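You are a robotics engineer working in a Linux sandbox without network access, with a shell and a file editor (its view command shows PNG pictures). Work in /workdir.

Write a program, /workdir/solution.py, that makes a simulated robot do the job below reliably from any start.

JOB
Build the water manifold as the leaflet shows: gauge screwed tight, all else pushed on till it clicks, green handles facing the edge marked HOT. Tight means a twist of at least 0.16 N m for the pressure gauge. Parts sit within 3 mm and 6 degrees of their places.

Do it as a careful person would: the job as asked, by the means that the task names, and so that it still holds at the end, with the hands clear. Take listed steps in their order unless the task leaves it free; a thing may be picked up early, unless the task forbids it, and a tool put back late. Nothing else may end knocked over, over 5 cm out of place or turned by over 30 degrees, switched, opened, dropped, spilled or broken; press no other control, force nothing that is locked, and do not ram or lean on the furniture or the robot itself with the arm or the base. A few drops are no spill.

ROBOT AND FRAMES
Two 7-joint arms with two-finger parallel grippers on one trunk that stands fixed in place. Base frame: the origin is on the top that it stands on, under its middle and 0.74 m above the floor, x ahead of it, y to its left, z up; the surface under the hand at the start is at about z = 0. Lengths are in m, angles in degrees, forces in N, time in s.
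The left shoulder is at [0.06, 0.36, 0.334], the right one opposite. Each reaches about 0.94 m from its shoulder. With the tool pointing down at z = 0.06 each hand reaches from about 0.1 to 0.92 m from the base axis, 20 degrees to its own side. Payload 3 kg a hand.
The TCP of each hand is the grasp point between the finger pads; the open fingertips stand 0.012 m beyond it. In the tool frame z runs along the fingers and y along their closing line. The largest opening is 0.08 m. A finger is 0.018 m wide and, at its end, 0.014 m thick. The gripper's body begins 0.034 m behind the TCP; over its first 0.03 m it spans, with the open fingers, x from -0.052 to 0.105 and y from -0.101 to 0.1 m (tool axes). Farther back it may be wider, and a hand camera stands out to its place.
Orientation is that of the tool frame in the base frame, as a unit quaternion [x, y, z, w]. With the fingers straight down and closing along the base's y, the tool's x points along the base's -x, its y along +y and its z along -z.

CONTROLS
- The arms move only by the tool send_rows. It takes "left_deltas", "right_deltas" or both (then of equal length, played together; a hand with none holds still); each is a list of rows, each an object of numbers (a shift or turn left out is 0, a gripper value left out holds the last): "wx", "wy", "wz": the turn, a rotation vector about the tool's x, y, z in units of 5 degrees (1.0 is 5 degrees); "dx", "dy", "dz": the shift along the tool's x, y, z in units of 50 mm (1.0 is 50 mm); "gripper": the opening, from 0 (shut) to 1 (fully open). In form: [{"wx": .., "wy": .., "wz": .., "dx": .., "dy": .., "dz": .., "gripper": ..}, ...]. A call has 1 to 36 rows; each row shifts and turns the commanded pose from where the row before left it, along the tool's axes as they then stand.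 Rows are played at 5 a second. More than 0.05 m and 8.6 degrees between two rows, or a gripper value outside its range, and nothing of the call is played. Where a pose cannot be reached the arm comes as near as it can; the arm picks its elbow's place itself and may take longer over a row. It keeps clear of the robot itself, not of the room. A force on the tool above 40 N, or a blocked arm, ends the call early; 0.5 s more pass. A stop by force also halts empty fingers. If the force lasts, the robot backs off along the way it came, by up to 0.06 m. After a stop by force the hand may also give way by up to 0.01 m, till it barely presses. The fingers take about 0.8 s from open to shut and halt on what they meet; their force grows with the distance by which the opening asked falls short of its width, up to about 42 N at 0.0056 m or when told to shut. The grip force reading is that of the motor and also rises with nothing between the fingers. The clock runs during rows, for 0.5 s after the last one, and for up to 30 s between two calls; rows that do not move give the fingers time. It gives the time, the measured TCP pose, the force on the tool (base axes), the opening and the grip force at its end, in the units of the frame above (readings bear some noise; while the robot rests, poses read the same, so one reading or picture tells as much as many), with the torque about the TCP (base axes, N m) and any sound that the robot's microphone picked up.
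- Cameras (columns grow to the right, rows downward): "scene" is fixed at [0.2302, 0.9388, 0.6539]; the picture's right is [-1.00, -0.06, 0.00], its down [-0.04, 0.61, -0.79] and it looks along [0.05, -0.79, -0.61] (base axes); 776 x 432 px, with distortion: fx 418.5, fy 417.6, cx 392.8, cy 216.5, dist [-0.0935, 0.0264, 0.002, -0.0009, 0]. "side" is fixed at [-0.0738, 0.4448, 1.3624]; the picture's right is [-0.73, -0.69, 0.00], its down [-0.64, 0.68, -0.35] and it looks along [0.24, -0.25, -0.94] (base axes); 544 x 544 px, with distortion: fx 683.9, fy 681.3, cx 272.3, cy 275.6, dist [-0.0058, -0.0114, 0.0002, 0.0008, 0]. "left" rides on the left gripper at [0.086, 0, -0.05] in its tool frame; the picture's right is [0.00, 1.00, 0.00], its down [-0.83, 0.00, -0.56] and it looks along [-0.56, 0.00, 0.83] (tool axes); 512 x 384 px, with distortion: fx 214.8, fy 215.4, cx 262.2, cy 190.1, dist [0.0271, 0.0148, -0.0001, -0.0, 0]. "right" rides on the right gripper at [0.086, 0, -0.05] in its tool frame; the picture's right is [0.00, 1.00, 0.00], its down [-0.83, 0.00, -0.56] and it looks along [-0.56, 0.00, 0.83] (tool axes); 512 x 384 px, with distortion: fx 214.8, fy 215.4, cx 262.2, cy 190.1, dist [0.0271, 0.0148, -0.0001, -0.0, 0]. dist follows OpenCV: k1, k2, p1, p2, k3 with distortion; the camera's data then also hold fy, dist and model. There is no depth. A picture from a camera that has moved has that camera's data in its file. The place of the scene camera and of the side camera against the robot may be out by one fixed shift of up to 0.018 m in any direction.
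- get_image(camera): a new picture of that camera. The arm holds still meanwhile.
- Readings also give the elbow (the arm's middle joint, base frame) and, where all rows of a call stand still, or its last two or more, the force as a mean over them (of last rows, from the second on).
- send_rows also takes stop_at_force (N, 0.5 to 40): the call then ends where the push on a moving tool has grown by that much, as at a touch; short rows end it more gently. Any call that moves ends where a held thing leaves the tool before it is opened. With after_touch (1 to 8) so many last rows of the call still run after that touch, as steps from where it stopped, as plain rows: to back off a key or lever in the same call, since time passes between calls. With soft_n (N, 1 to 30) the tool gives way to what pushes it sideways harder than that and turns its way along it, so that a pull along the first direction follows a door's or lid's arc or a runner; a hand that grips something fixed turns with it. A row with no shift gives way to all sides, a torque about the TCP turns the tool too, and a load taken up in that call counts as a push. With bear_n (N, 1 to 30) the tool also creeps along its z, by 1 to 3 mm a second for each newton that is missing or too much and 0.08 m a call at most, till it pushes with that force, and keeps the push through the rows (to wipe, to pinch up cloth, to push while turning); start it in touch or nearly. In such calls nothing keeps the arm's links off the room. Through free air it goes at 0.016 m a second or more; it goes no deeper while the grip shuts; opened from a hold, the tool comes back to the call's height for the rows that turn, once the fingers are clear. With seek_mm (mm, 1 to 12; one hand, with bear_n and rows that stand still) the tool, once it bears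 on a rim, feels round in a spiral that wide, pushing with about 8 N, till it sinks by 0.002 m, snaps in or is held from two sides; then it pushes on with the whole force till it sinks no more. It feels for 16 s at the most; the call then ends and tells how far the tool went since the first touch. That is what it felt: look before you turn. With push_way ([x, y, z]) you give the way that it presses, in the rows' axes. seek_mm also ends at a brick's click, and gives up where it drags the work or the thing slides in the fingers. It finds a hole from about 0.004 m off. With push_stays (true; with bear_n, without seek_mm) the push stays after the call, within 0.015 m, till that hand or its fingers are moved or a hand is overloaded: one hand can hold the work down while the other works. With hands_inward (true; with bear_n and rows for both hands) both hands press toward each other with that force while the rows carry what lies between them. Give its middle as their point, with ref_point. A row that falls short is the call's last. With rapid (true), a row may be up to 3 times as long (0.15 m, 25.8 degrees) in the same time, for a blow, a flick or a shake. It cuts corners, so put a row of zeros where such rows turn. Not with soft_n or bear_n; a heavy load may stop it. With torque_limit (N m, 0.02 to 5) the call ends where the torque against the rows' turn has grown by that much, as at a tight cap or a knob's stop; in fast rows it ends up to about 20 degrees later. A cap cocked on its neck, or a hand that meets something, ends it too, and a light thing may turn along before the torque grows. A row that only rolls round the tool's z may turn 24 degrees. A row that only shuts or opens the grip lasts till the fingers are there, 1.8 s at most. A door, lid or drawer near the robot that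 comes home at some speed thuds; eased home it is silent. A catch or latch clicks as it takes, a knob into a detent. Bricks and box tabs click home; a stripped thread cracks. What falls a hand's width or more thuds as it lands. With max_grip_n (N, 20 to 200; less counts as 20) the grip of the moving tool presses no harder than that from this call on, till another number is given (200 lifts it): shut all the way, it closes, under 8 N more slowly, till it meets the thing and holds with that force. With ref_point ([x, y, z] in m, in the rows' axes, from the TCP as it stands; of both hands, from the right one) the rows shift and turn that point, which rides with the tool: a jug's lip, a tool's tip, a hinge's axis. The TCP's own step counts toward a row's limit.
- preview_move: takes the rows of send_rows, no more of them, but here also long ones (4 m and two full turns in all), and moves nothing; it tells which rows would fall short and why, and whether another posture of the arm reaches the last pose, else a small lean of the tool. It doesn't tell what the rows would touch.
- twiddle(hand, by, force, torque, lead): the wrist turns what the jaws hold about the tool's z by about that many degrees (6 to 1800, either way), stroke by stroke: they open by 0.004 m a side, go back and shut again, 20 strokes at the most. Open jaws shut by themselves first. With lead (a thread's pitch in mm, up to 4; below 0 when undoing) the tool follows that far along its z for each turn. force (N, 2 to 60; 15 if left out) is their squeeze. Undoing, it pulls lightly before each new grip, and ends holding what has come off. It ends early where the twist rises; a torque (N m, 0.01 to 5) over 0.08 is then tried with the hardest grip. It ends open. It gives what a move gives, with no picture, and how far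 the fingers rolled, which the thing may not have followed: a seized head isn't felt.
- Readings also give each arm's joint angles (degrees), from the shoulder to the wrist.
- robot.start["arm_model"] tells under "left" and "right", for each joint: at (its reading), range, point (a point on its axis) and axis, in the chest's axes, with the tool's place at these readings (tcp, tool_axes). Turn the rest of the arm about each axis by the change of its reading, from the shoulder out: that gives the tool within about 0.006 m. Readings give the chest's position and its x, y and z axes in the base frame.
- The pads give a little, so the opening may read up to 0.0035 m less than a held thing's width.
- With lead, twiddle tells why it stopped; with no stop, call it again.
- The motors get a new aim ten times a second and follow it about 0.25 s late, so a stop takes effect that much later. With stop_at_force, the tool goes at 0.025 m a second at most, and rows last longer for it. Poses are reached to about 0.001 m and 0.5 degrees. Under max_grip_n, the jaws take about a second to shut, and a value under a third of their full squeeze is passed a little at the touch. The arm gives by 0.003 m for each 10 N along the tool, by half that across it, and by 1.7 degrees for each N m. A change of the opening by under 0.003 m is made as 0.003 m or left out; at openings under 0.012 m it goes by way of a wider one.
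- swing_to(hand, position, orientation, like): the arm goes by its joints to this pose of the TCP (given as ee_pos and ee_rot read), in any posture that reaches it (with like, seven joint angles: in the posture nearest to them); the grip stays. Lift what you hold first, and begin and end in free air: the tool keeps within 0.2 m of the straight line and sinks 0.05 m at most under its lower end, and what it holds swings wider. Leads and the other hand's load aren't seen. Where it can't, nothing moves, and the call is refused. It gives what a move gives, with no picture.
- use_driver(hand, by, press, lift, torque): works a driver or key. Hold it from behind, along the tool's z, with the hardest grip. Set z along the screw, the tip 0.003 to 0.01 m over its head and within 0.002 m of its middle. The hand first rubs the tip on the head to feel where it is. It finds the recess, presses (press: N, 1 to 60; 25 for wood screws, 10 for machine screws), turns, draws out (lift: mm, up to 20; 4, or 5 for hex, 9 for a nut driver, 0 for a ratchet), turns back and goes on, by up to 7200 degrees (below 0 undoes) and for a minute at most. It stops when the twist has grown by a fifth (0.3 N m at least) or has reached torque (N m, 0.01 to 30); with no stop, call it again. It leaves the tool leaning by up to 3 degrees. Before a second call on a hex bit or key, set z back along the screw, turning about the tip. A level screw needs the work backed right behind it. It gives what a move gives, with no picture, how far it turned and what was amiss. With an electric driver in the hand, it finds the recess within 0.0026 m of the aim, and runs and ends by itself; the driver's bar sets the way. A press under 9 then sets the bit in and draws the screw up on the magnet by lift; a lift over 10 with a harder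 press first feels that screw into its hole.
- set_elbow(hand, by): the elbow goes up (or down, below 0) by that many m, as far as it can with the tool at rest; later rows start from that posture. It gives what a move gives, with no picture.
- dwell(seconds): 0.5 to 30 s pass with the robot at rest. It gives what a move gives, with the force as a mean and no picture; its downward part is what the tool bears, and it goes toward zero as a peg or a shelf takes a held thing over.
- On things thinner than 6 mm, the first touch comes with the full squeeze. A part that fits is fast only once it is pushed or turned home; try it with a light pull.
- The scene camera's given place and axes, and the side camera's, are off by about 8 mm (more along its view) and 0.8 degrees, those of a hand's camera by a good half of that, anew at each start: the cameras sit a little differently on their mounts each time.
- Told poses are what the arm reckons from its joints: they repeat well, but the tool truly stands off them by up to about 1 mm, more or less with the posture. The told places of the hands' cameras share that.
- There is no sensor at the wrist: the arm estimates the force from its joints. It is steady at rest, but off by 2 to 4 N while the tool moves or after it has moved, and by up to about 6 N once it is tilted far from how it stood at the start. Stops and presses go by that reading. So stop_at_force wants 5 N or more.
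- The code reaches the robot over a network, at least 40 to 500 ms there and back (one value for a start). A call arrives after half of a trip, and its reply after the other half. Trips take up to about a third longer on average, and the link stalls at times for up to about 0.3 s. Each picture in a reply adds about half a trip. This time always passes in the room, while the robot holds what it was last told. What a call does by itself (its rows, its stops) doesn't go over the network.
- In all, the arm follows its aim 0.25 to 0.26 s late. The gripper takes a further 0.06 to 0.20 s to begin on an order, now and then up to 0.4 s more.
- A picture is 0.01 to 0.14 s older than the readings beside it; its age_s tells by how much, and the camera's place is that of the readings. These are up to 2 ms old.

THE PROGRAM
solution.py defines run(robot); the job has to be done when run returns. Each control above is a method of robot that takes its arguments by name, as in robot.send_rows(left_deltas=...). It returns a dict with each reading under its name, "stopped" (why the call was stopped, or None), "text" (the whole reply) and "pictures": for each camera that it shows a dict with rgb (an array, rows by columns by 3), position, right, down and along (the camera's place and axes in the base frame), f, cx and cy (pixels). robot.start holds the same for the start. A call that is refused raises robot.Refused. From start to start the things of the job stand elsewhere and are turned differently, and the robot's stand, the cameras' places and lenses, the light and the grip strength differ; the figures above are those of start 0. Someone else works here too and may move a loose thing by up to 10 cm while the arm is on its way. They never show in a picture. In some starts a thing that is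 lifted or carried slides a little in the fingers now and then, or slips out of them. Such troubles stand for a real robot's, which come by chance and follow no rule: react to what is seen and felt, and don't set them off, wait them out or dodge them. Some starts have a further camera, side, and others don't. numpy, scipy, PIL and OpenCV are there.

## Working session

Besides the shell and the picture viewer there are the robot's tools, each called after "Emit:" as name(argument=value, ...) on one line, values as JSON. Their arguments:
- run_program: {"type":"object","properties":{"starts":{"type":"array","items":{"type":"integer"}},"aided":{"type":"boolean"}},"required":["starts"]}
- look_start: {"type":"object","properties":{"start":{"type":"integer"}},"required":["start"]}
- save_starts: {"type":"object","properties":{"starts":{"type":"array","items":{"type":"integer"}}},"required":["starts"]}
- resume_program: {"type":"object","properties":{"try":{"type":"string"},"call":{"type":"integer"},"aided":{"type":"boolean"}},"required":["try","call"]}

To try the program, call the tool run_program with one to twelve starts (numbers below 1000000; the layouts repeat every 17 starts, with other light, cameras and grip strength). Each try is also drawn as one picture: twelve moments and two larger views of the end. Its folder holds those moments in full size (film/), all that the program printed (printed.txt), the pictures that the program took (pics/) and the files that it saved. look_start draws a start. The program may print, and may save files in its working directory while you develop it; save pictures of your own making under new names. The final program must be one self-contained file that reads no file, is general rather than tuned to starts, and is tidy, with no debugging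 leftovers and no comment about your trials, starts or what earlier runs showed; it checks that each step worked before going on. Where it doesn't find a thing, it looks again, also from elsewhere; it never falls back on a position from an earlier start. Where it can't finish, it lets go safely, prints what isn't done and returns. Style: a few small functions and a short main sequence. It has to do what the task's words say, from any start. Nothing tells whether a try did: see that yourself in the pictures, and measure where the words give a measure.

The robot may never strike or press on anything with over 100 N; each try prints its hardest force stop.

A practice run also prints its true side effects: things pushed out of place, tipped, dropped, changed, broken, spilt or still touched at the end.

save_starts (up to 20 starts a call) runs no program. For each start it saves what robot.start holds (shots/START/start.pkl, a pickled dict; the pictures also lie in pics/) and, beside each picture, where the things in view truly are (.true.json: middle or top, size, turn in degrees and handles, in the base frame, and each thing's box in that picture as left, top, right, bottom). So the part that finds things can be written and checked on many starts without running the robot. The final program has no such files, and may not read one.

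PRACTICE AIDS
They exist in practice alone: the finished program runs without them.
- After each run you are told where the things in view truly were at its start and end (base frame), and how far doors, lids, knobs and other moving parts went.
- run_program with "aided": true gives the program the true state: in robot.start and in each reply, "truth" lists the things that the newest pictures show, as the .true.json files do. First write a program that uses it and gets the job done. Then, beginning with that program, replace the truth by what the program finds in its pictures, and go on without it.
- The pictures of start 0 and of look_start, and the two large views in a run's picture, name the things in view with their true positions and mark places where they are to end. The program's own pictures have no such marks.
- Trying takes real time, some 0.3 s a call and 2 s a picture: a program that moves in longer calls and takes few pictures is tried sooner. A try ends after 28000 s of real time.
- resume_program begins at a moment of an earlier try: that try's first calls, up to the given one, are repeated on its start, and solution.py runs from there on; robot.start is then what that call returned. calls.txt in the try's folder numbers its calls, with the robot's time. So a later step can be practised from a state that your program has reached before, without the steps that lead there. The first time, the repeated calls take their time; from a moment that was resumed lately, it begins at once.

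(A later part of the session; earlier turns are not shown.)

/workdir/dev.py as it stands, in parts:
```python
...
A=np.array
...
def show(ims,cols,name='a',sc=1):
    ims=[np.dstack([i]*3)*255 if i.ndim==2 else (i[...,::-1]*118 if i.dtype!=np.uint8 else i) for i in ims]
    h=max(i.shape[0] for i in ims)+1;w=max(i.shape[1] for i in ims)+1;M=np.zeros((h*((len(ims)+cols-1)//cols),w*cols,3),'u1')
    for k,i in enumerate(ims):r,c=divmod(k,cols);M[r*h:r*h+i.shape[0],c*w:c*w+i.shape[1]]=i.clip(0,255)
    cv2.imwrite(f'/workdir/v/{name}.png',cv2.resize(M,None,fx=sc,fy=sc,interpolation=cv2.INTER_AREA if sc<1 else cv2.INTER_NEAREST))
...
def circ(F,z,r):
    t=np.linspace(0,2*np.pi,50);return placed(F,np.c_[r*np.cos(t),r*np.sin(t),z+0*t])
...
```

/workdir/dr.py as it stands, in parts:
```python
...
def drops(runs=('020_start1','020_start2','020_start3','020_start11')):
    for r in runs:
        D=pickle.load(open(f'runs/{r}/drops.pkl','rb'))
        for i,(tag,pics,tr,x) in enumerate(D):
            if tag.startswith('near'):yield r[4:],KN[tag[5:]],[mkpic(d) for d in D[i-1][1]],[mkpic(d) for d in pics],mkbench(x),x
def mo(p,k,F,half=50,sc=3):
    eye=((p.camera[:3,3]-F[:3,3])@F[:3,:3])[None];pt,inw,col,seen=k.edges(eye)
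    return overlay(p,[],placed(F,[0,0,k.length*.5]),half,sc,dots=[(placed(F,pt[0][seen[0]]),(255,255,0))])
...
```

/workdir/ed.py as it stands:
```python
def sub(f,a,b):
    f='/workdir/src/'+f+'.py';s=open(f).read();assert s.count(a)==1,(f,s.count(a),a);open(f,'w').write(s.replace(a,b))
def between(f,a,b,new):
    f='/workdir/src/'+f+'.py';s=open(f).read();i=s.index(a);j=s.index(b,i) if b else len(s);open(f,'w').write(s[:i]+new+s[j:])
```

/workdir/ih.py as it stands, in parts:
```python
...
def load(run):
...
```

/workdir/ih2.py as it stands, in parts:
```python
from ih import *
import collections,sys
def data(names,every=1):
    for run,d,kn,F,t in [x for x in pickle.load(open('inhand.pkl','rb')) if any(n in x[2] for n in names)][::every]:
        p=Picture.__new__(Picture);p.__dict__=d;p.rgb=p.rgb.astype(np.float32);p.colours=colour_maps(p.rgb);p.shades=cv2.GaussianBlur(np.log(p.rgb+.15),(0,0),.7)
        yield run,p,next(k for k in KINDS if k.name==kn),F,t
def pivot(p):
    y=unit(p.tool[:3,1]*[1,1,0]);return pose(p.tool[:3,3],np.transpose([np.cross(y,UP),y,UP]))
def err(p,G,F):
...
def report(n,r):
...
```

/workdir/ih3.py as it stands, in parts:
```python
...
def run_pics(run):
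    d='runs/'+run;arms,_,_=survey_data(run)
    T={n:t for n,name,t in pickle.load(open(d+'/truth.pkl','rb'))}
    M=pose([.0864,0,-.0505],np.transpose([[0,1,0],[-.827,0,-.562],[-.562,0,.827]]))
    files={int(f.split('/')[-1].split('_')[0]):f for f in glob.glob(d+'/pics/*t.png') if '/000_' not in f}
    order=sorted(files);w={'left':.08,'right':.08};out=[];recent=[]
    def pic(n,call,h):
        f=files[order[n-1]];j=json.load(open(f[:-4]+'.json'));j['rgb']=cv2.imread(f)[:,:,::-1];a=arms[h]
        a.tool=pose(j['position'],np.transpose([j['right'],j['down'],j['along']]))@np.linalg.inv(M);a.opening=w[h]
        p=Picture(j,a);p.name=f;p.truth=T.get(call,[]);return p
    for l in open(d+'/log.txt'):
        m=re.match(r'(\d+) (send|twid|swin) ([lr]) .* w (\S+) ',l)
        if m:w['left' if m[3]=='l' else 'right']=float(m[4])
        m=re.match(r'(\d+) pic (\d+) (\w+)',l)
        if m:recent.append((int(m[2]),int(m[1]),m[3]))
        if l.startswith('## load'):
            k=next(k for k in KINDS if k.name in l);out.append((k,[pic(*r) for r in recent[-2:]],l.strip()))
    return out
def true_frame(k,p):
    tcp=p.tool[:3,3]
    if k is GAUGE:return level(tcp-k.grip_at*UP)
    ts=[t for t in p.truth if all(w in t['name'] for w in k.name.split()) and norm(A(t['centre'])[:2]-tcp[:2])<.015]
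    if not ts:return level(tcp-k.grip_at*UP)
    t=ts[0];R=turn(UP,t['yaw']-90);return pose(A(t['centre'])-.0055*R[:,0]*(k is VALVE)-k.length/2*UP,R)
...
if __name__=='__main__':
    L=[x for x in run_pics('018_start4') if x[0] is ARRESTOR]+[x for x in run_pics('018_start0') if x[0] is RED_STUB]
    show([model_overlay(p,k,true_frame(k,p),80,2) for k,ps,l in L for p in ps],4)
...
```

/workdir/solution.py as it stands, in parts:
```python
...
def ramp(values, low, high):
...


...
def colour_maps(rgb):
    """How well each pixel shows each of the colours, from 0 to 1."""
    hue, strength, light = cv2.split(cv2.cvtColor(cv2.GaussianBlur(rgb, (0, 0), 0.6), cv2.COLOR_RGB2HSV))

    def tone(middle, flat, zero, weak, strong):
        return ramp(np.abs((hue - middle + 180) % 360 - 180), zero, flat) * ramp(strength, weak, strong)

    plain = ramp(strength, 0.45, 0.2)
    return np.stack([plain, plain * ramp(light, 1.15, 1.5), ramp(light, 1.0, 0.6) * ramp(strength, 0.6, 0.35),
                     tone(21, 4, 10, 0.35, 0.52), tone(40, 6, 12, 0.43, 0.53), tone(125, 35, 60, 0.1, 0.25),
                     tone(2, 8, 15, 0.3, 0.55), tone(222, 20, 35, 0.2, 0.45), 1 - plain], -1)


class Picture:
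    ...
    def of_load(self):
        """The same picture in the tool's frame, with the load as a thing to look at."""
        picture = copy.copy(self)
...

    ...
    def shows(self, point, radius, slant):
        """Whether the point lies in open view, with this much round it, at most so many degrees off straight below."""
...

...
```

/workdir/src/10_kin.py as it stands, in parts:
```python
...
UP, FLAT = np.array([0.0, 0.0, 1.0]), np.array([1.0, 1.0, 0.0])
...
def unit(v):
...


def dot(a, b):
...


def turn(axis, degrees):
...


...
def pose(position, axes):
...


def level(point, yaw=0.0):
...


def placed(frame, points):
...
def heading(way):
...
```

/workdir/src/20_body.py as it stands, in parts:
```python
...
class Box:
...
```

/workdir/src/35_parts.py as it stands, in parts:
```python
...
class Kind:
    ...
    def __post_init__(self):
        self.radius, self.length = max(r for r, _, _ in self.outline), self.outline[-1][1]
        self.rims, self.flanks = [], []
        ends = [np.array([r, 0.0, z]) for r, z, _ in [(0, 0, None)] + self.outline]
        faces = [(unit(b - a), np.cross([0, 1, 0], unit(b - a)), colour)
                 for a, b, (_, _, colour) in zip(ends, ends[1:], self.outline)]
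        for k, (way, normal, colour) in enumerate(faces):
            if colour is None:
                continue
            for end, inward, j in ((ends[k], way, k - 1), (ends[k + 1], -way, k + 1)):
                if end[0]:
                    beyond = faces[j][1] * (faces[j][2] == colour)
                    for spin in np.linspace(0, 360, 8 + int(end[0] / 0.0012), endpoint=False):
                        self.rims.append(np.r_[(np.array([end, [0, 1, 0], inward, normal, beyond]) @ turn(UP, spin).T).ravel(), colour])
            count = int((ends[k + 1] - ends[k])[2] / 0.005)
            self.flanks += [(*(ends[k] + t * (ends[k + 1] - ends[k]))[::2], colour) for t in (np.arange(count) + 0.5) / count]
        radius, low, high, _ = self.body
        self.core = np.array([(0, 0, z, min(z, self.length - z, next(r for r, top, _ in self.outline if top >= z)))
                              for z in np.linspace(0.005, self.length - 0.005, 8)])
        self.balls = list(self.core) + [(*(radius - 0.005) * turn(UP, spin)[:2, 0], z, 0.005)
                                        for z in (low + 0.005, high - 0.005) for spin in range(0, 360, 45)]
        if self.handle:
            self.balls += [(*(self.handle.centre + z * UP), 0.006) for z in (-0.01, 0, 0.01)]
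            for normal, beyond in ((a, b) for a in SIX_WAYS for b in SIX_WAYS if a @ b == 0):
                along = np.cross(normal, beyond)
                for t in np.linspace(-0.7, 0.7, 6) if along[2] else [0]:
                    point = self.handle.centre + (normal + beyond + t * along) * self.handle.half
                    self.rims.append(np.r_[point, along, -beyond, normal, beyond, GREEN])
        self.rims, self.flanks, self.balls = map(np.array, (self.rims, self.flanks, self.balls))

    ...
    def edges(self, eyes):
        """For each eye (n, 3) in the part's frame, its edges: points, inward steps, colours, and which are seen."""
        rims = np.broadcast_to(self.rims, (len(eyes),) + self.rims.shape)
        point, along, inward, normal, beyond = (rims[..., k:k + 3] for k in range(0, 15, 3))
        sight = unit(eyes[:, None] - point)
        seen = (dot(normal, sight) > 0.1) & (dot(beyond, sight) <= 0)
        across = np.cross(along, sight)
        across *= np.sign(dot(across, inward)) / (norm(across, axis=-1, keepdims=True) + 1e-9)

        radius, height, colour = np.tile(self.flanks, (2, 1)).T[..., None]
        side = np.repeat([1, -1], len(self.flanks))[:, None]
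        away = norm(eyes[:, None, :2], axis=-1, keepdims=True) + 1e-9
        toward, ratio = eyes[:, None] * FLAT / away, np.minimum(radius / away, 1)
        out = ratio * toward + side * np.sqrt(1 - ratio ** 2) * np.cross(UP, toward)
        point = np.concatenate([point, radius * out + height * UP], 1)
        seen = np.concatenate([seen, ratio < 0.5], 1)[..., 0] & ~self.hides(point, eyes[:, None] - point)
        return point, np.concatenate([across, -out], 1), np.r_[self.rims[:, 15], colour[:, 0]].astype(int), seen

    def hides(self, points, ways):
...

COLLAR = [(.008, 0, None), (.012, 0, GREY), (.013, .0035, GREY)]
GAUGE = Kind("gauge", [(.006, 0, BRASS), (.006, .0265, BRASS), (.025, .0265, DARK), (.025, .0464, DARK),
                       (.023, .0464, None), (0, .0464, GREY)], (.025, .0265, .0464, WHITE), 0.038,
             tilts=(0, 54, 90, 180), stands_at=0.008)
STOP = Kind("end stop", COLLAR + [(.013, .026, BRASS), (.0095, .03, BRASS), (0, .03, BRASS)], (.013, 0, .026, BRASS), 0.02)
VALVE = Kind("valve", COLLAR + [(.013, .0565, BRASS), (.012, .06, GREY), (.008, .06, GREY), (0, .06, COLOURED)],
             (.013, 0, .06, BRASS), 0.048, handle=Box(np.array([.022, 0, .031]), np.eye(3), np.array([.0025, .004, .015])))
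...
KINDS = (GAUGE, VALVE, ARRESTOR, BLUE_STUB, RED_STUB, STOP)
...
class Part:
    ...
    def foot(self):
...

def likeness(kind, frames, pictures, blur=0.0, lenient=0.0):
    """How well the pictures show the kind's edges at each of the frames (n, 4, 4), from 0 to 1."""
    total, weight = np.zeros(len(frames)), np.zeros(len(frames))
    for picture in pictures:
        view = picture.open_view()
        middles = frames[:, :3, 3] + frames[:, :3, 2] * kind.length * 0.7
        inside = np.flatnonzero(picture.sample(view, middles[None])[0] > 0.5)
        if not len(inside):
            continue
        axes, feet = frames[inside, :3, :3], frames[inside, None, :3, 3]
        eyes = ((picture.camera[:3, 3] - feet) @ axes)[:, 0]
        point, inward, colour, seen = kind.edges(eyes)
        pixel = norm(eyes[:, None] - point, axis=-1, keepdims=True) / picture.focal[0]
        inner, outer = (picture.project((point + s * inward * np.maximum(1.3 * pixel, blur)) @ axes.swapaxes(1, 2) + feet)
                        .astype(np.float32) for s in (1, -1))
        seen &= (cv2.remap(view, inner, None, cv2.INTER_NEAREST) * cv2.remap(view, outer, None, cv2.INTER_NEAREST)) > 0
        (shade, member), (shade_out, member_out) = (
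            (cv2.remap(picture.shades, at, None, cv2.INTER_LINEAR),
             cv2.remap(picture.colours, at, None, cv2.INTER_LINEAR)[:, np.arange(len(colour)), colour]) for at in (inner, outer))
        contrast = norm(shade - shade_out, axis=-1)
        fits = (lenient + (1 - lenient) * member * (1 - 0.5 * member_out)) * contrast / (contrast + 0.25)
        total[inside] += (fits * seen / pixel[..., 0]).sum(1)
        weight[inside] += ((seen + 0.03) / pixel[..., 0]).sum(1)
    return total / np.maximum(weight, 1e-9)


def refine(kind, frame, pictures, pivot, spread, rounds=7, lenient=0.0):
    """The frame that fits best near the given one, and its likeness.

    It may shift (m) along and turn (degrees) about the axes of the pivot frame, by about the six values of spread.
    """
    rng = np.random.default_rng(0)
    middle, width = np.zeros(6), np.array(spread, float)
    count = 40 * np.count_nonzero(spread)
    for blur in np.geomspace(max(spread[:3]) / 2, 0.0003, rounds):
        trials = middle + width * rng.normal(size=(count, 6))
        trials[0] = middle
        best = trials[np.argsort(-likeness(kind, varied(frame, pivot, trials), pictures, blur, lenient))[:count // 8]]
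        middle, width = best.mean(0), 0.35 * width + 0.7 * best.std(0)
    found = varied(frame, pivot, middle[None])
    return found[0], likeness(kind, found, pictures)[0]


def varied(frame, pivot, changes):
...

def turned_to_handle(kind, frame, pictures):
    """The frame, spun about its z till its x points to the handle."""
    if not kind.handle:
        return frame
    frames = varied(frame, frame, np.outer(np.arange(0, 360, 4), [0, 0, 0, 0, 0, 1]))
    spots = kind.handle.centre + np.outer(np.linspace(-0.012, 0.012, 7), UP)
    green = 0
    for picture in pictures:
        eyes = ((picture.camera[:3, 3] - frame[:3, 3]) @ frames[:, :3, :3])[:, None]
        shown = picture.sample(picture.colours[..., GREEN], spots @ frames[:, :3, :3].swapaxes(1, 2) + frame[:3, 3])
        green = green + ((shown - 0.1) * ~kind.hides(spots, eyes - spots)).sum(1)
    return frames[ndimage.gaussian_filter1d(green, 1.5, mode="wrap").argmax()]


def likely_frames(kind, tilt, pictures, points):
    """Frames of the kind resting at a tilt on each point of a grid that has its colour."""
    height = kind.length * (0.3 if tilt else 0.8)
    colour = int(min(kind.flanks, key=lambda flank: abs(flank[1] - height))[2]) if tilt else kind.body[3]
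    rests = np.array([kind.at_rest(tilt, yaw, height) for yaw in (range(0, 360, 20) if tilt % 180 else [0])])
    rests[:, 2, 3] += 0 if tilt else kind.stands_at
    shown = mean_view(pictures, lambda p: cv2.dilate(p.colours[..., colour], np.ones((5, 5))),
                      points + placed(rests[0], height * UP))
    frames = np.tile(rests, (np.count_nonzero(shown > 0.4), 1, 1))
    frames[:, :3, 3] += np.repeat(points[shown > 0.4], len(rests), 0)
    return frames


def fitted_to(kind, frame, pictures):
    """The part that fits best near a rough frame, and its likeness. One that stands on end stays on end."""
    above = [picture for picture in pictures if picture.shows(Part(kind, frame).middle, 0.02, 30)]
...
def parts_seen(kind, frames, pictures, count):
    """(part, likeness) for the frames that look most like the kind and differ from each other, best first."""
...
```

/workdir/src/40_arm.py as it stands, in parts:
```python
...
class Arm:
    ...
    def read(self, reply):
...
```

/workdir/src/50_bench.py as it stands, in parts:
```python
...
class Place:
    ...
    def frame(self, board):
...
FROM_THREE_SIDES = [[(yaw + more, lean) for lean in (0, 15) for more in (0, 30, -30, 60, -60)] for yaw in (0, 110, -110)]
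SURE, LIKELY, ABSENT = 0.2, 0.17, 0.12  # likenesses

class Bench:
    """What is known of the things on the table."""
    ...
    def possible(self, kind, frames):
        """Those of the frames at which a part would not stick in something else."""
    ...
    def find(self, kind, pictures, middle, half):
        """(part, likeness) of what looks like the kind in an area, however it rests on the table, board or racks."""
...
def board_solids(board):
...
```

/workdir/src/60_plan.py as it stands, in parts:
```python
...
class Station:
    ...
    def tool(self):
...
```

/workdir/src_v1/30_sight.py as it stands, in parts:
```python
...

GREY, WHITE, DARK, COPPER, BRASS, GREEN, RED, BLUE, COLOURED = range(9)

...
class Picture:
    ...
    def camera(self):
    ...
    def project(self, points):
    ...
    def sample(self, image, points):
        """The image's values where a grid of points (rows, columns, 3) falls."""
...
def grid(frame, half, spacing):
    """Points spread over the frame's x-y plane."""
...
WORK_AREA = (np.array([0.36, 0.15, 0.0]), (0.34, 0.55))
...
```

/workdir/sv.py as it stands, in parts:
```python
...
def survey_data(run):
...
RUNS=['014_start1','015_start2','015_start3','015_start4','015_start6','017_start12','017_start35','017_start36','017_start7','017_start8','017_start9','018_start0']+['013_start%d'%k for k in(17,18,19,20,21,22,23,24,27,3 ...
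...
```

View /workdir/v/a.png

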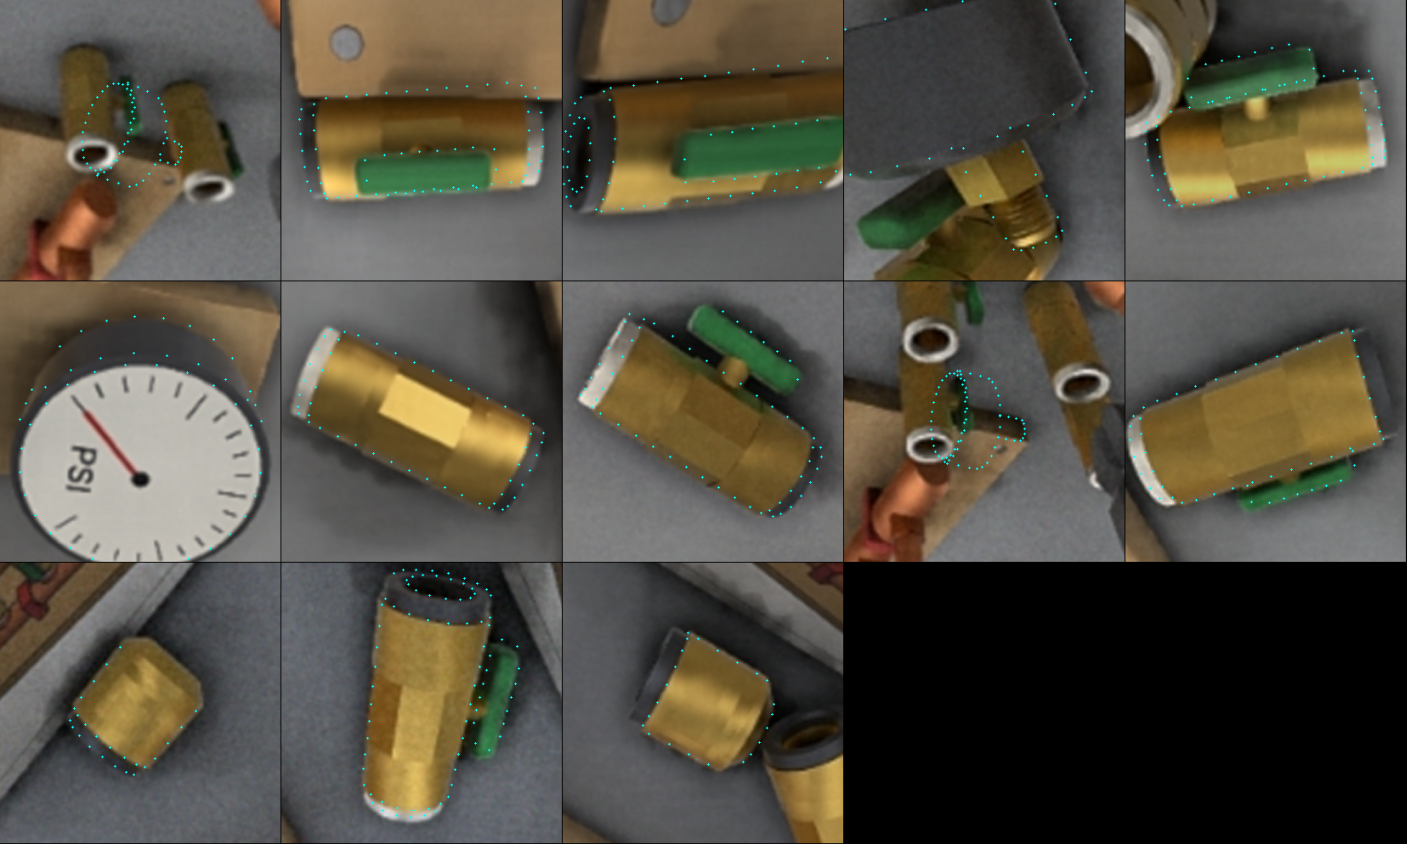

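```bash
cd /workdir && cat > t.py <<'E'
from dr import *
ims=[]
for r,k,far,near,b,x in drops():
    if k is GAUGE and r!='start3':
        ims+=[p.rgb for p in far[:2]+near[:2]]
show(ims,4,sc=.72)
E
python3 t.py
```

```text
(no output)
```

View /workdir/v/a.png

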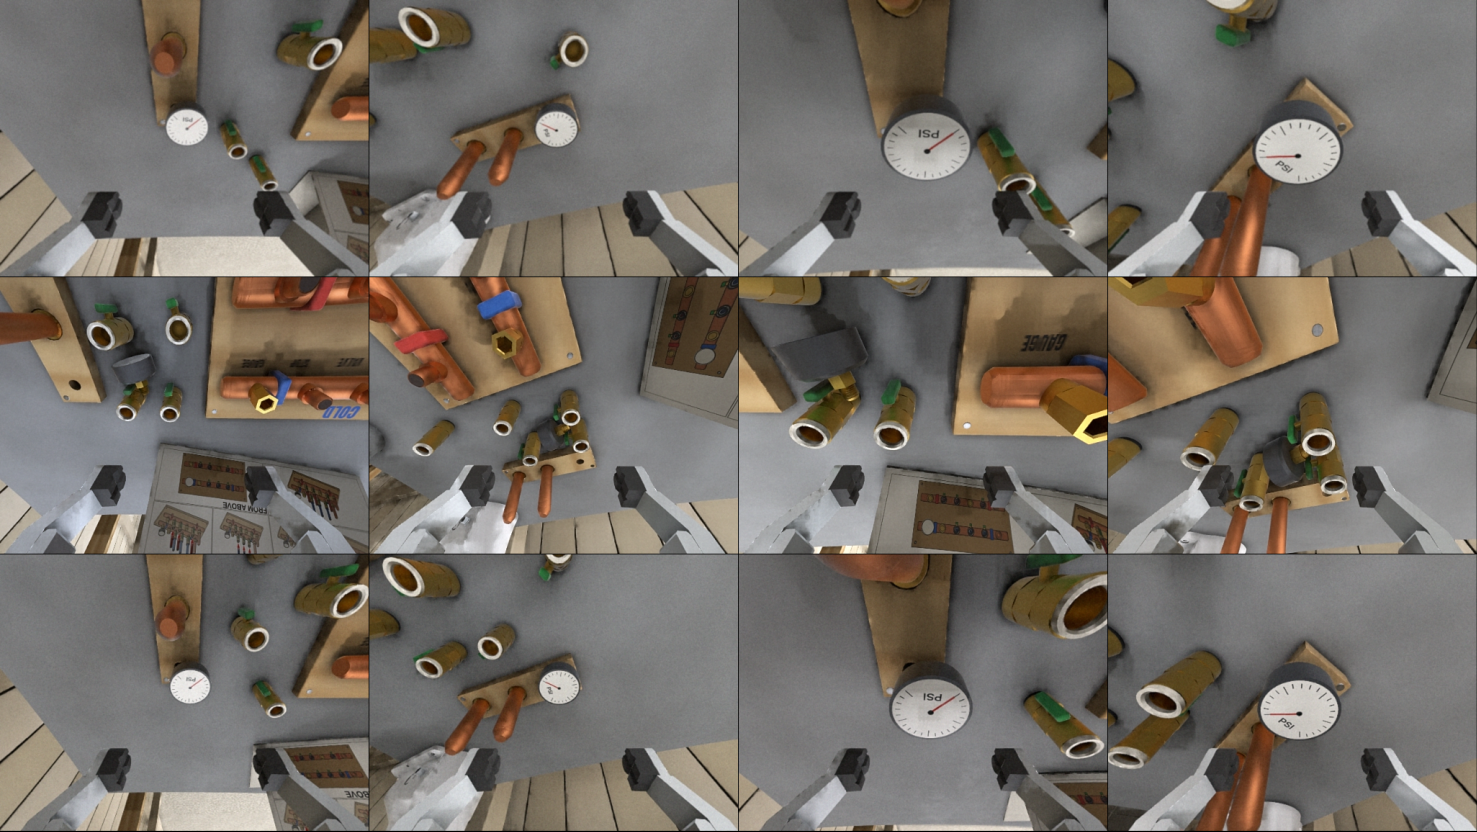

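```bash
cd /workdir && cp -r src src_v2 && cat > t.py <<'E'
from dr import *
from sv import *
import collections
S=collections.defaultdict(list)
def light(p,pts):
    v=p.sample(p.rgb,pts[None])[0];return v.mean(-1),np.ptp(v,axis=-1)/v.max(-1)
for run in RUNS[:12]:
    arms,P,T=survey_data(run);o=[]
    for part in T:
        if part.kind in(VALVE,GAUGE):
            for p in P[3:]:
                if p.shows(part.middle,.02,45):
                    l,s=light(p,circ(part.frame,.06,.01) if part.kind is VALVE else circ(part.frame,.0464,.013));S[part.kind.name+' top'].append((np.median(l),np.median(s)))
for r,k,far,near,b,x in drops():
    if k is VALVE and x['true'][0]['tilt']>80:
        c=A(x['true'][0]['centre']);F=b.find(k,near,c,.02)[0][0].frame
        for p in near:
            if p.shows(c,.03,45):
                e=placed(inverse(F),p.camera[:3,3]);u=unit(e*FLAT);pts=A([turn(UP,a)@u*.0125 for a in range(-40,41,10)])
                a,bb=[light(p,placed(F,pts+z*UP)) for z in(.0017,.0583)];a,bb=sorted([a,bb],key=lambda t:np.median(t[0]))
                S['lying dark'].append((np.median(a[0]),np.median(a[1])));S['lying white'].append((np.median(bb[0]),np.median(bb[1])))
for k,v in S.items():print(k,len(v),np.percentile(A(v)[:,0],[0,5,25,50,75,100]).round(2),np.percentile(A(v)[:,1],[25,50,75,95]).round(2))
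E
python3 t.py
```

```text
valve top 198 [0.03 1.2  1.41 1.55 1.64 1.85] [nan nan nan nan]
gauge top 36 [1.58 1.63 1.76 1.83 1.9  2.06] [0.03 0.04 0.05 0.09]
lying dark 17 [0.42 0.42 0.45 0.53 0.55 0.62] [0.03 0.04 0.05 0.14]
lying white 17 [0.75 0.94 1.37 1.55 1.58 1.66] [0.08 0.1  0.12 0.16]/workdir/t.py:6: RuntimeWarning: invalid value encountered in divide
  v=p.sample(p.rgb,pts[None])[0];return v.mean(-1),np.ptp(v,axis=-1)/v.max(-1)
```

```bash
cd /workdir && python3 - <<'E'
from ed import *
sub('30_sight','plain * ramp(light, 1.15, 1.5)','plain * ramp(light, 1.05, 1.35)')
sub('35_parts','COLLAR = [(.008, 0, None), (.012, 0, GREY), (.013, .0035, GREY)]','COLLAR = [(.008, 0, None), (.012, 0, DARK), (.013, .0035, DARK)]')
sub('35_parts','(.023, .0464, None), (0, .0464, GREY)]','(.023, .0464, None), (0, .0464, WHITE)]')
sub('35_parts','(.012, .06, GREY), (.008, .06, GREY), (0, .06, COLOURED)]','(.012, .06, WHITE), (.008, .06, WHITE), (0, .06, COLOURED)]')
sub('30_sight','GREY, WHITE, DARK, COPPER, BRASS, GREEN, RED, BLUE, COLOURED = range(9)','WHITE, DARK, COPPER, BRASS, GREEN, RED, BLUE, COLOURED = range(8)')
sub('30_sight','np.stack([plain, plain * ramp','np.stack([plain * ramp')
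# edges carry the width of their face
sub('35_parts','''        faces = [(unit(b - a), np.cross([0, 1, 0], unit(b - a)), colour)''','''        faces = [(b - a, np.cross([0, 1, 0], unit(b - a)), colour)''')
sub('35_parts','''np.r_[point, along, -beyond, normal, beyond, GREEN]''','''np.r_[point, along, -2 * beyond * self.handle.half, normal, beyond, GREEN]''')
sub('35_parts','''        across = np.cross(along, sight)
        across *= np.sign(dot(across, inward)) / (norm(across, axis=-1, keepdims=True) + 1e-9)
''','''        across = np.cross(along, sight)
        across *= dot(across, inward) / (dot(across, across) + 1e-9)
''')
sub('35_parts','''np.concatenate([across, -out], 1)''','''np.concatenate([across, -2 * radius * out], 1)''')
sub('35_parts','''its edges: points, inward steps, colours, and which are seen."""''','''its edges: points, steps across their faces, colours, which are seen."""''')
between('35_parts','        pixel = norm(eyes[:, None] - point','def refine','''        pixel = norm(eyes[:, None] - point, axis=-1, keepdims=True) / picture.focal[0]
        width = norm(inward, axis=-1, keepdims=True) + 1e-9
        edge, step = (picture.project((point + s * inward / width * pixel) @ axes.swapaxes(1, 2) + feet) for s in (0, 1))
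        near = np.maximum(1.3, blur / pixel)
        deep = np.maximum(near, np.minimum(DEEP, width / pixel / 2))

        def across(image, reach):
            return [cv2.remap(image, (edge + s * reach * (step - edge)).astype(np.float32), None, cv2.INTER_LINEAR) for s in (1, -1)]

        seen &= np.minimum(*across(view, deep)) > 0.5
        contrast = norm(np.subtract(*across(picture.shades, near)), axis=-1)
        member, member_out = (values[:, np.arange(len(colour)), colour] for values in across(picture.colours, deep))
        fits = (lenient + (1 - lenient) * member * (1 - OUT * member_out)) * contrast / (contrast + 0.25)
        counts = seen * (ramp(width / pixel, -1, WIDE) / pixel)[..., 0]
        total[inside] += (fits * counts).sum(1)
        weight[inside] += counts.sum(1) + 0.03 * (1 / pixel[..., 0]).sum(1)
    return total / np.maximum(weight, 1e-9)


''')
sub('35_parts','def likeness(','DEEP, OUT, WIDE = 3, 0.5, 3\n\n\ndef likeness(')
E
cat > ev.py <<'E'
from dr import *
from sv import *
import collections,sys,dev
def surv(runs):
    TR=collections.defaultdict(list);FA=collections.defaultdict(list);ER=collections.defaultdict(list)
    for run in runs:
        arms,P,T=survey_data(run);P=P[3:];b=Bench.__new__(Bench);b.loose=[];b.places=[];b.fixtures=board_solids(arms['right'].board)
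        L=pickle.load(open('leaf.pkl','rb'));s=int(run.split('start')[1])%17
        if s in L:b.fixtures.append(Box(*L[s]))
        for k in KINDS:
            fr=likely_frames(k,0,P,grid(level(WORK_AREA[0]),WORK_AREA[1],.003));found=parts_seen(k,b.possible(k,fr),P,9);ts=[t for t in T if t.kind is k];n=0;fa=[0]
            for p,sc in found:
                t=min(ts,key=lambda t:norm(t.foot-p.foot));d=(p.foot-t.foot)*1e3
                if norm(d)<5 and not getattr(t,'hit',0):t.hit=1;n+=1;TR[k.name].append(sc);ER[k.name].append(np.r_[d[:2],(heading(p.frame[:3,0])-heading(t.frame[:3,0])+180)%360-180 if k.handle else 0]);b.loose.append(p)
                elif k is STOP and p.foot[0]>.37 and p.foot[1]>.35 and sc>.25 and len(fa)==1 and not getattr(b,'x',0):b.x=1
                else:fa.append(sc)
            FA[k.name].append(max(fa))
            if n<len(ts):print('MISS',run,k.name,n,len(ts))
    for k in TR:print(k,'true',np.percentile(TR[k],[0,5,50,100]).round(2),'false',np.percentile(FA[k],[50,90,100]).round(2),'err',np.mean(ER[k],0).round(1),np.std(ER[k],0).round(1),np.abs(ER[k]).max(0).round(1))
if __name__=='__main__':
    for a in sys.argv[1:]:
        dev.DEEP,dev.OUT,dev.WIDE=map(float,a.split(','));print(a);surv(RUNS[:12:2]+['015_start4'])
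E
(python3 ev.py 1.3,.5,-.99 3,.5,3 > t1.txt &) ; python3 ev.py 3,.8,3 4,.5,5 > t2.txt; sleep 5; cat t1.txt t2.txt
```

```text
1.3,.5,-.99
gauge true [0.54 0.55 0.56 0.59] false [0.25 0.27 0.27] err [-0.4  0.2  0. ] [0.5 0.6 0. ] [1.  1.2 0. ]
valve true [0.32 0.35 0.43 0.54] false [0.14 0.16 0.17] err [0.2 0.4 2.6] [ 0.7  0.5 13.6] [ 1.7  1.6 86.6]
arrestor true [0.34 0.34 0.37 0.41] false [0.09 0.1  0.1 ] err [-0.3  0.4  0. ] [0.6 0.4 0. ] [0.9 1.6 0. ]
blue stub true [0.24 0.24 0.28 0.31] false [0.18 0.2  0.2 ] err [-0.3  0.1  0. ] [0.8 0.8 0. ] [2.4 1.3 0. ]
red stub true [0.28 0.28 0.31 0.38] false [0.18 0.19 0.2 ] err [-0.1  0.   0. ] [0.7 0.7 0. ] [1.3 1.1 0. ]
end stop true [0.37 0.37 0.42 0.45] false [0.14 0.18 0.2 ] err [-0.3 -0.3  0. ] [0.6 0.8 0. ] [1.3 1.6 0. ]
3,.5,3
gauge true [0.55 0.55 0.59 0.6 ] false [0.26 0.27 0.27] err [-0.4  0.3  0. ] [0.6 0.6 0. ] [1.1 1.2 0. ]
valve true [0.38 0.41 0.49 0.59] false [0.18 0.2  0.21] err [0.2 0.5 2.2] [ 0.7  0.6 13.3] [ 1.6  1.6 85.9]
arrestor true [0.41 0.41 0.42 0.44] false [0.   0.11 0.11] err [-0.4  0.4  0. ] [0.6 0.4 0. ] [1.  1.5 0. ]
blue stub true [0.37 0.38 0.41 0.46] false [0.27 0.32 0.33] err [-0.3 -0.   0. ] [0.5 0.6 0. ] [1.1 1.  0. ]
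red stub true [0.35 0.37 0.42 0.47] false [0.22 0.23 0.24] err [-0.5 -0.1  0. ] [0.5 0.6 0. ] [1.2 0.9 0. ]
end stop true [0.41 0.43 0.47 0.5 ] false [0.19 0.22 0.23] err [-0.3 -0.3  0. ] [0.6 0.8 0. ] [1.3 1.5 0. ]
3,.8,3
gauge true [0.53 0.54 0.58 0.59] false [0.25 0.26 0.26] err [-0.3  0.3  0. ] [0.6 0.6 0. ] [1.  1.2 0. ]
valve true [0.38 0.41 0.49 0.59] false [0.17 0.2  0.2 ] err [0.2 0.5 2.3] [ 0.7  0.6 13.2] [ 1.6  1.6 85.8]
arrestor true [0.4  0.4  0.42 0.43] false [0. 0. 0.] err [-0.3  0.4  0. ] [0.6 0.4 0. ] [1.  1.5 0. ]
blue stub true [0.36 0.36 0.4  0.44] false [0.24 0.26 0.27] err [-0.3 -0.   0. ] [0.5 0.6 0. ] [1.1 1.1 0. ]
red stub true [0.34 0.35 0.41 0.46] false [0.21 0.23 0.25] err [-0.5 -0.   0. ] [0.5 0.6 0. ] [1.1 0.9 0. ]
end stop true [0.4  0.42 0.46 0.49] false [0.17 0.21 0.22] err [-0.3 -0.2  0. ] [0.6 0.8 0. ] [1.3 1.4 0. ]
4,.5,5
gauge true [0.56 0.56 0.59 0.6 ] false [0.25 0.26 0.27] err [-0.5  0.3  0. ] [0.6 0.6 0. ] [1.5 1.2 0. ]
valve true [0.37 0.39 0.48 0.57] false [0.21 0.23 0.24] err [0.2 0.5 3.2] [ 0.7  0.6 15.1] [ 1.6  1.8 96.9]
arrestor true [0.41 0.42 0.43 0.45] false [0.17 0.17 0.17] err [-0.4  0.3  0. ] [0.5 0.4 0. ] [1.  1.3 0. ]
blue stub true [0.41 0.42 0.44 0.48] false [0.31 0.33 0.34] err [-0.3 -0.   0. ] [0.6 0.6 0. ] [1.1 1.  0. ]
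red stub true [0.38 0.39 0.44 0.5 ] false [0.23 0.26 0.28] err [-0.5 -0.   0. ] [0.5 0.6 0. ] [1.2 1.  0. ]
end stop true [0.41 0.43 0.46 0.49] false [0.21 0.23 0.23] err [-0.4 -0.3  0. ] [0.6 0.8 0. ] [1.3 1.4 0. ]
```

```bash
cd /workdir && python3 - <<'E'
from ed import *
sub('35_parts','DEEP, OUT, WIDE = 3, 0.5, 3\n\n\n','')
sub('35_parts','np.minimum(DEEP,','np.minimum(3,');sub('35_parts','(1 - OUT * member_out)','(1 - 0.85 * member_out)');sub('35_parts','-1, WIDE)','-1, 3)')
sub('50_bench','SURE, LIKELY, ABSENT = 0.2, 0.17, 0.12','SURE, LIKELY, ABSENT = 0.29, 0.2, 0.12')
E
cat > t.py <<'E'
from sv import *
E=[]
for run in RUNS:
    arms,P,T=survey_data(run);P=P[3:]
    for t in T:
        if t.kind is VALVE:
            p,s=fitted_to(VALVE,level(t.foot+[.001,-.001,0]),P);e=(heading(p.frame[:3,0])-heading(t.frame[:3,0])+180)%360-180
            ab=sum(q.shows(t.middle,.02,30) for q in P);E.append((e,ab))
            if abs(e)>4:print(run,t.foot,round(e),round(s,2),'above',ab,'sees',sum(q.shows(t.middle,.02,60) for q in P))
E=A(E);print(len(E),np.std(E[np.abs(E[:,0])<8,0]),(E[:,1]==0).mean())
E
python3 t.py
```

```text
014_start1 [ 0.137 -0.024  0.   ] 7 0.52 above 1 sees 2
015_start3 [ 0.487 -0.098  0.   ] 5 0.46 above 1 sees 4
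015_start6 [0.103 0.019 0.   ] 94 0.48 above 0 sees 1
017_start12 [ 0.13  -0.054  0.   ] 4 0.5 above 1 sees 2
017_start35 [ 0.482 -0.051  0.   ] -5 0.42 above 1 sees 2
017_start8 [0.096 0.035 0.   ] 57 0.48 above 0 sees 1
013_start18 [ 0.137 -0.024  0.   ] 10 0.53 above 1 sees 2
013_start24 [0.101 0.027 0.   ] 7 0.55 above 0 sees 1
132 2.02418654633129 0.07575757575757576
```

```bash
cd /workdir && python3 - <<'E'
from ed import *
between('35_parts','def turned_to_handle','def likely_frames','')
between('35_parts','def fitted_to','def parts_seen','''def fitted_to(kind, frame, pictures):
    """The part that fits best near a rough frame, and its likeness. One that stands on end stays on end."""
    on_end = abs(frame[2, 2]) > 0.999
    spread = np.array([.002, .002, 0, 0, 0, 5] if on_end else [.002, .002, .003, 7, 7, 5]) * [1, 1, 1, 1, 1, bool(kind.handle)]
    for blur in (0.002, 0.0007) if kind.handle or not on_end else (0,):
        if kind.handle:
            spun = varied(frame, frame, np.outer(np.arange(0, 360, 3), [0, 0, 0, 0, 0, 1]))
            frame = spun[likeness(kind, spun, pictures, blur).argmax()]
        frame, score = refine(kind, frame, pictures, pose(Part(kind, frame).middle, frame[:3, :3]), spread, 5)
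        spread = spread / 2
    return Part(kind, frame), score


''')
E
python3 t.py; cat > t2.py <<'E'
from ih3 import *
import ih3
src=open('ih3.py').read().split("def true_frame")[0].replace("l.startswith('## load')","l.startswith('## handle')").replace("k=next(k for k in KINDS if k.name in l)","k=VALVE");exec(src)
for k,ps,l in run_pics('018_start4'):
    t=min([t for p in ps for t in p.truth if 'valve' in t['name']],key=lambda t:norm(A(t['centre'])-ps[0].tool[:3,3]))
    F=level(A(t['centre'])*FLAT+[.0055,0,.06],180);p,s=fitted_to(VALVE,F,ps);print(l[:16],t['yaw']+90,round((heading(p.frame[:3,0]))%360-180,1),round(s,2),[round(heading(fitted_to(VALVE,F,[q])[0].frame[:3,0])%360-180,1) for q in ps])
E
python3 t2.py
```

```text
014_start1 [ 0.137 -0.024  0.   ] 7 0.52 above 1 sees 2
015_start3 [ 0.487 -0.098  0.   ] 5 0.46 above 1 sees 4
015_start6 [0.103 0.019 0.   ] -6 0.51 above 0 sees 1
017_start12 [ 0.13  -0.054  0.   ] 5 0.5 above 1 sees 2
017_start35 [ 0.482 -0.051  0.   ] -5 0.42 above 1 sees 2
017_start8 [0.096 0.035 0.   ] -24 0.53 above 0 sees 1
013_start18 [ 0.137 -0.024  0.   ] 10 0.54 above 1 sees 2
013_start22 [ 0.118 -0.026  0.   ] -8 0.51 above 1 sees 1
013_start24 [0.101 0.027 0.   ] 6 0.55 above 0 sees 1
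013_start27 [ 0.203 -0.12   0.   ] 5 0.5 above 2 sees 3
132 2.2166356496841066 0.07575757575757576
## handle 3.094  -2.0 153.3 0.46 [np.float64(-0.5), np.float64(-1.7)]
## handle 9.522  1.0 167.6 0.47 [np.float64(167.6), np.float64(-100.8)]
## handle 1.886  -1.0 0.5 0.41 [np.float64(1.5), np.float64(-2.5)]
## handle 1.287  1.0 -1.3 0.51 [np.float64(-1.2), np.float64(-1.9)]
## handle 0.156  1.0 1.6 0.46 [np.float64(1.9), np.float64(1.2)]
## handle 0.984  0.0 -155.2 0.51 [np.float64(-3.5), np.float64(-153.3)]
## handle 1.63 | 0.0 152.6 0.51 [np.float64(3.0), np.float64(-1.5)]
```

```bash
cd /workdir && cat > t2.py <<'E'
from ih3 import *
from dr import mo
src=open('ih3.py').read().split("def true_frame")[0].replace("l.startswith('## load')","l.startswith('## handle')").replace("k=next(k for k in KINDS if k.name in l)","k=VALVE");exec(src)
ims=[]
for k,ps,l in run_pics('018_start4')[:6]:
    t=min([t for p in ps for t in p.truth if 'valve' in t['name']],key=lambda t:norm(A(t['centre'])-ps[0].tool[:3,3]))
    F=level(A(t['centre'])*FLAT+[.0055,0,.06],t['yaw']-90);ims+=[mo(p,k,F,45,3) for p in ps]
show(ims,6,sc=.9)
E
python3 t2.py
```

```text
(no output)
```

View /workdir/v/a.png

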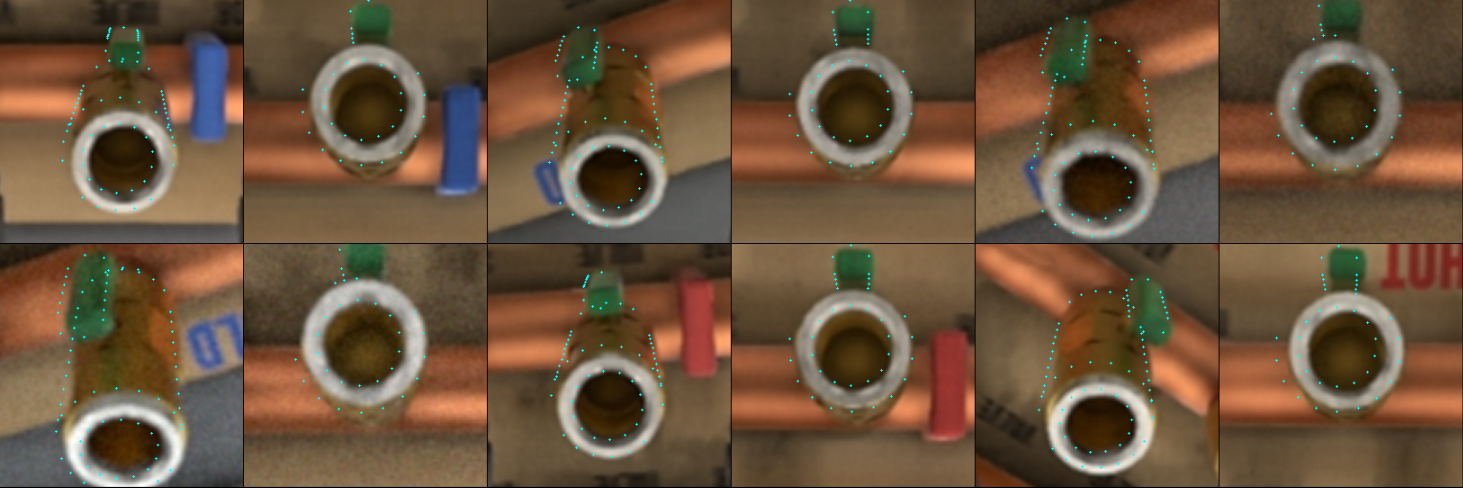

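```bash
cd /workdir && python3 - <<'E'
from ed import *
between('35_parts','def fitted_to','def parts_seen','''def turned_to_handle(kind, frame, pictures):
    """The frame, spun about its z till its x points to the middle of the green handle."""
    if not kind.handle:
        return frame
    spins = np.arange(-180, 180, 2)
    frames = varied(frame, frame, np.outer(spins, [0, 0, 0, 0, 0, 1]))
    spots = kind.handle.centre + np.outer(np.linspace(-0.014, 0.014, 8), UP)
    green = np.zeros(len(spins))
    for picture in pictures:
        eyes = ((picture.camera[:3, 3] - frame[:3, 3]) @ frames[:, :3, :3])[:, None]
        shown = picture.sample(picture.colours[..., GREEN], spots @ frames[:, :3, :3].swapaxes(1, 2) + frame[:3, 3])
        green += ((shown - 0.1) * ~kind.hides(spots, eyes - spots)).mean(1) * (placed(frame, spots[4]) - picture.camera[:3, 3]).dot(placed(frame, spots[4]) - picture.camera[:3, 3]) ** -1
    best = spins[ndimage.gaussian_filter1d(green, 3, mode="wrap").argmax()]
    away = (spins - best + 180) % 360 - 180
    weights = np.maximum(green - 0.3 * green.max(), 0) * (np.abs(away) < 25) + 1e-9
    return frame @ level(np.zeros(3), best + np.average(away, weights=weights))


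def fitted_to(kind, frame, pictures):
    """The part that fits best near a rough frame, and its likeness. One that stands on end stays on end."""
    on_end = abs(frame[2, 2]) > 0.999
    spread = np.array([.002, .002, 0, 0, 0, 0] if on_end else [.002, .002, .003, 7, 7, 0])
    for scale in (1,) if on_end else (1, 0.5):
        frame = turned_to_handle(kind, frame, pictures)
        frame, score = refine(kind, frame, pictures, pose(Part(kind, frame).middle, frame[:3, :3]), scale * spread, 5)
    return Part(kind, turned_to_handle(kind, frame, pictures)), score


''')
E
python3 t.py; cat > t2.py <<'E'
from ih3 import *
src=open('ih3.py').read().split("def true_frame")[0].replace("l.startswith('## load')","l.startswith('## handle')").replace("k=next(k for k in KINDS if k.name in l)","k=VALVE");exec(src)
for k,ps,l in run_pics('018_start4'):
    t=min([t for p in ps for t in p.truth if 'valve' in t['name']],key=lambda t:norm(A(t['centre'])-ps[0].tool[:3,3]))
    F=level(A(t['centre'])*FLAT+[.0055,0,.06],180);p,s=fitted_to(VALVE,F,ps);print(l[:16],t['yaw']+90,round((heading(p.frame[:3,0]))%360-180,1),round(s,2),[round(heading(fitted_to(VALVE,F,[q])[0].frame[:3,0])%360-180,1) for q in ps])
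E
python3 t2.py
```

```text
014_start1 [ 0.137 -0.024  0.   ] 8 0.52 above 1 sees 2
015_start2 [0.093 0.075 0.   ] 9 0.52 above 0 sees 1
015_start3 [ 0.126 -0.017  0.   ] 11 0.48 above 1 sees 1
015_start4 [ 0.221 -0.117  0.   ] -5 0.44 above 2 sees 2
015_start6 [0.103 0.019 0.   ] -9 0.51 above 0 sees 1
015_start6 [ 0.267 -0.047  0.   ] -4 0.5 above 1 sees 4
017_start35 [ 0.137 -0.024  0.   ] 8 0.49 above 1 sees 1
017_start35 [ 0.11  -0.106  0.   ] 6 0.46 above 1 sees 2
017_start36 [0.093 0.075 0.   ] 6 0.59 above 0 sees 1
017_start36 [ 0.166 -0.042  0.   ] 5 0.51 above 1 sees 3
017_start7 [0.101 0.027 0.   ] 10 0.52 above 0 sees 1
017_start7 [ 0.114 -0.107  0.   ] -6 0.41 above 1 sees 2
017_start8 [0.096 0.035 0.   ] -13 0.52 above 0 sees 1
017_start8 [ 0.141 -0.055  0.   ] 8 0.49 above 1 sees 2
017_start9 [0.153 0.034 0.   ] -6 0.54 above 1 sees 3
018_start0 [ 0.149 -0.06   0.   ] -7 0.47 above 1 sees 3
013_start18 [ 0.137 -0.024  0.   ] 10 0.53 above 1 sees 2
013_start18 [ 0.11  -0.106  0.   ] 6 0.49 above 1 sees 2
013_start20 [ 0.126 -0.017  0.   ] 10 0.46 above 1 sees 1
013_start20 [ 0.286 -0.053  0.   ] -5 0.48 above 2 sees 4
013_start22 [ 0.118 -0.026  0.   ] -6 0.51 above 1 sees 1
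013_start23 [0.103 0.019 0.   ] -12 0.49 above 0 sees 1
013_start23 [ 0.161 -0.126  0.   ] -4 0.45 above 1 sees 4
013_start23 [ 0.267 -0.047  0.   ] -6 0.51 above 2 sees 4
013_start23 [ 0.352 -0.061  0.   ] -4 0.52 above 3 sees 6
013_start24 [0.101 0.027 0.   ] 12 0.55 above 0 sees 1
013_start24 [ 0.114 -0.107  0.   ] -8 0.46 above 1 sees 2
013_start27 [0.149 0.078 0.   ] -6 0.53 above 0 sees 3
013_start32 [ 0.27  -0.048  0.   ] -6 0.5 above 2 sees 4
132 2.6640367277117893 0.07575757575757576
## handle 3.094  -2.0 -1.8 0.45 [np.float64(-2.3), np.float64(-2.2)]
## handle 9.522  1.0 1.7 0.44 [np.float64(2.2), np.float64(0.9)]
## handle 1.886  -1.0 -1.0 0.39 [np.float64(-0.0), np.float64(0.3)]
## handle 1.287  1.0 -0.9 0.5 [np.float64(-1.9), np.float64(-0.2)]
## handle 0.156  1.0 1.0 0.46 [np.float64(1.5), np.float64(0.3)]
## handle 0.984  0.0 -3.3 0.49 [np.float64(-6.6), np.float64(0.0)]
## handle 1.63 | 0.0 2.2 0.5 [np.float64(4.2), np.float64(-0.1)]
```

```bash
cd /workdir && python3 - <<'E'
from ed import *
sub('35_parts',''' * (placed(frame, spots[4]) - picture.camera[:3, 3]).dot(placed(frame, spots[4]) - picture.camera[:3, 3]) ** -1''',''' / (eyes ** 2).sum((1, 2))''')
E
cat > ih4.py <<'E'
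from ih2 import *
def loads(names,every=1):
    for run,p,k,F,t in data(names,every):
        p.covers=[];yield run,p,k,F,t
def fit1(k,hold,pics,len_,spread):
    pivot=pose(np.zeros(3),np.transpose([np.cross([0,1,0],hold[:3,2]),[0,1,0],hold[:3,2]]))
    seen,s=refine(k,hold,pics,pivot,spread,lenient=len_)
    ch=inverse(pivot)@seen@inverse(hold)@pivot;top=k.length*UP
    return np.r_[(seen-hold)[:3,3]@pivot[:3,:3]*1e3,Rot.from_matrix(ch[:3,:3]).as_rotvec(degrees=True),pics[0].project(placed(seen,top))[1]-pics[0].project(placed(hold,top))[1],s]
if __name__=='__main__':
  D=list(loads(['stub','arrestor','valve','stop'],2));print(len(D))
  for len_ in map(float,sys.argv[1:]):
    R=collections.defaultdict(list)
    for run,p,k,F,t in D:
        R[k.name.split()[-1]].append(fit1(k,inverse(p.tool)@F,[p.of_load()],len_,[.002,.0007,.002,.7,3,4*bool(k.handle)]))
    print('lenient',len_)
    for n,r in R.items():report(n,r)
E
(python3 ih4.py 1 > t1.txt &); python3 ih4.py 0.4 > t2.txt; sleep 2; cat t1.txt t2.txt
```

```text
93
lenient 0.4
  stop 9 med [-0.5 -0.2 -0.6 -0.5  4.1 -0.  -1.3  0.4] sd [1.5 0.8 1.1 1.2 4.8 0.  2.2 0.2] max [ 3.5  1.2  2.9  2.9 14.   0.   3.8  0.3]
  valve 36 med [ 0.4 -0.1 -2.  -0.3  0.8 -0.3 -1.6  0.3] sd [1.1 0.5 1.2 0.5 1.2 0.9 1.9 0. ] max [3.2 1.4 2.6 1.3 4.7 3.2 5.2 0.1]
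  arrestor 12 med [-0.  -0.2 -0.1 -0.1  0.1  0.  -1.2  0.4] sd [0.7 0.6 1.1 0.3 0.5 0.  1.8 0.1] max [1.7 1.2 2.9 0.6 1.2 0.  4.  0.1]
  stub 36 med [ 6.2 -0.4 -2.7 -0.1 -2.5  0.   0.3  0.3] sd [5.3 1.  1.6 0.8 3.2 0.  2.4 0. ] max [13.6  2.6  4.7  2.3  8.4  0.   6.4  0.1]
```

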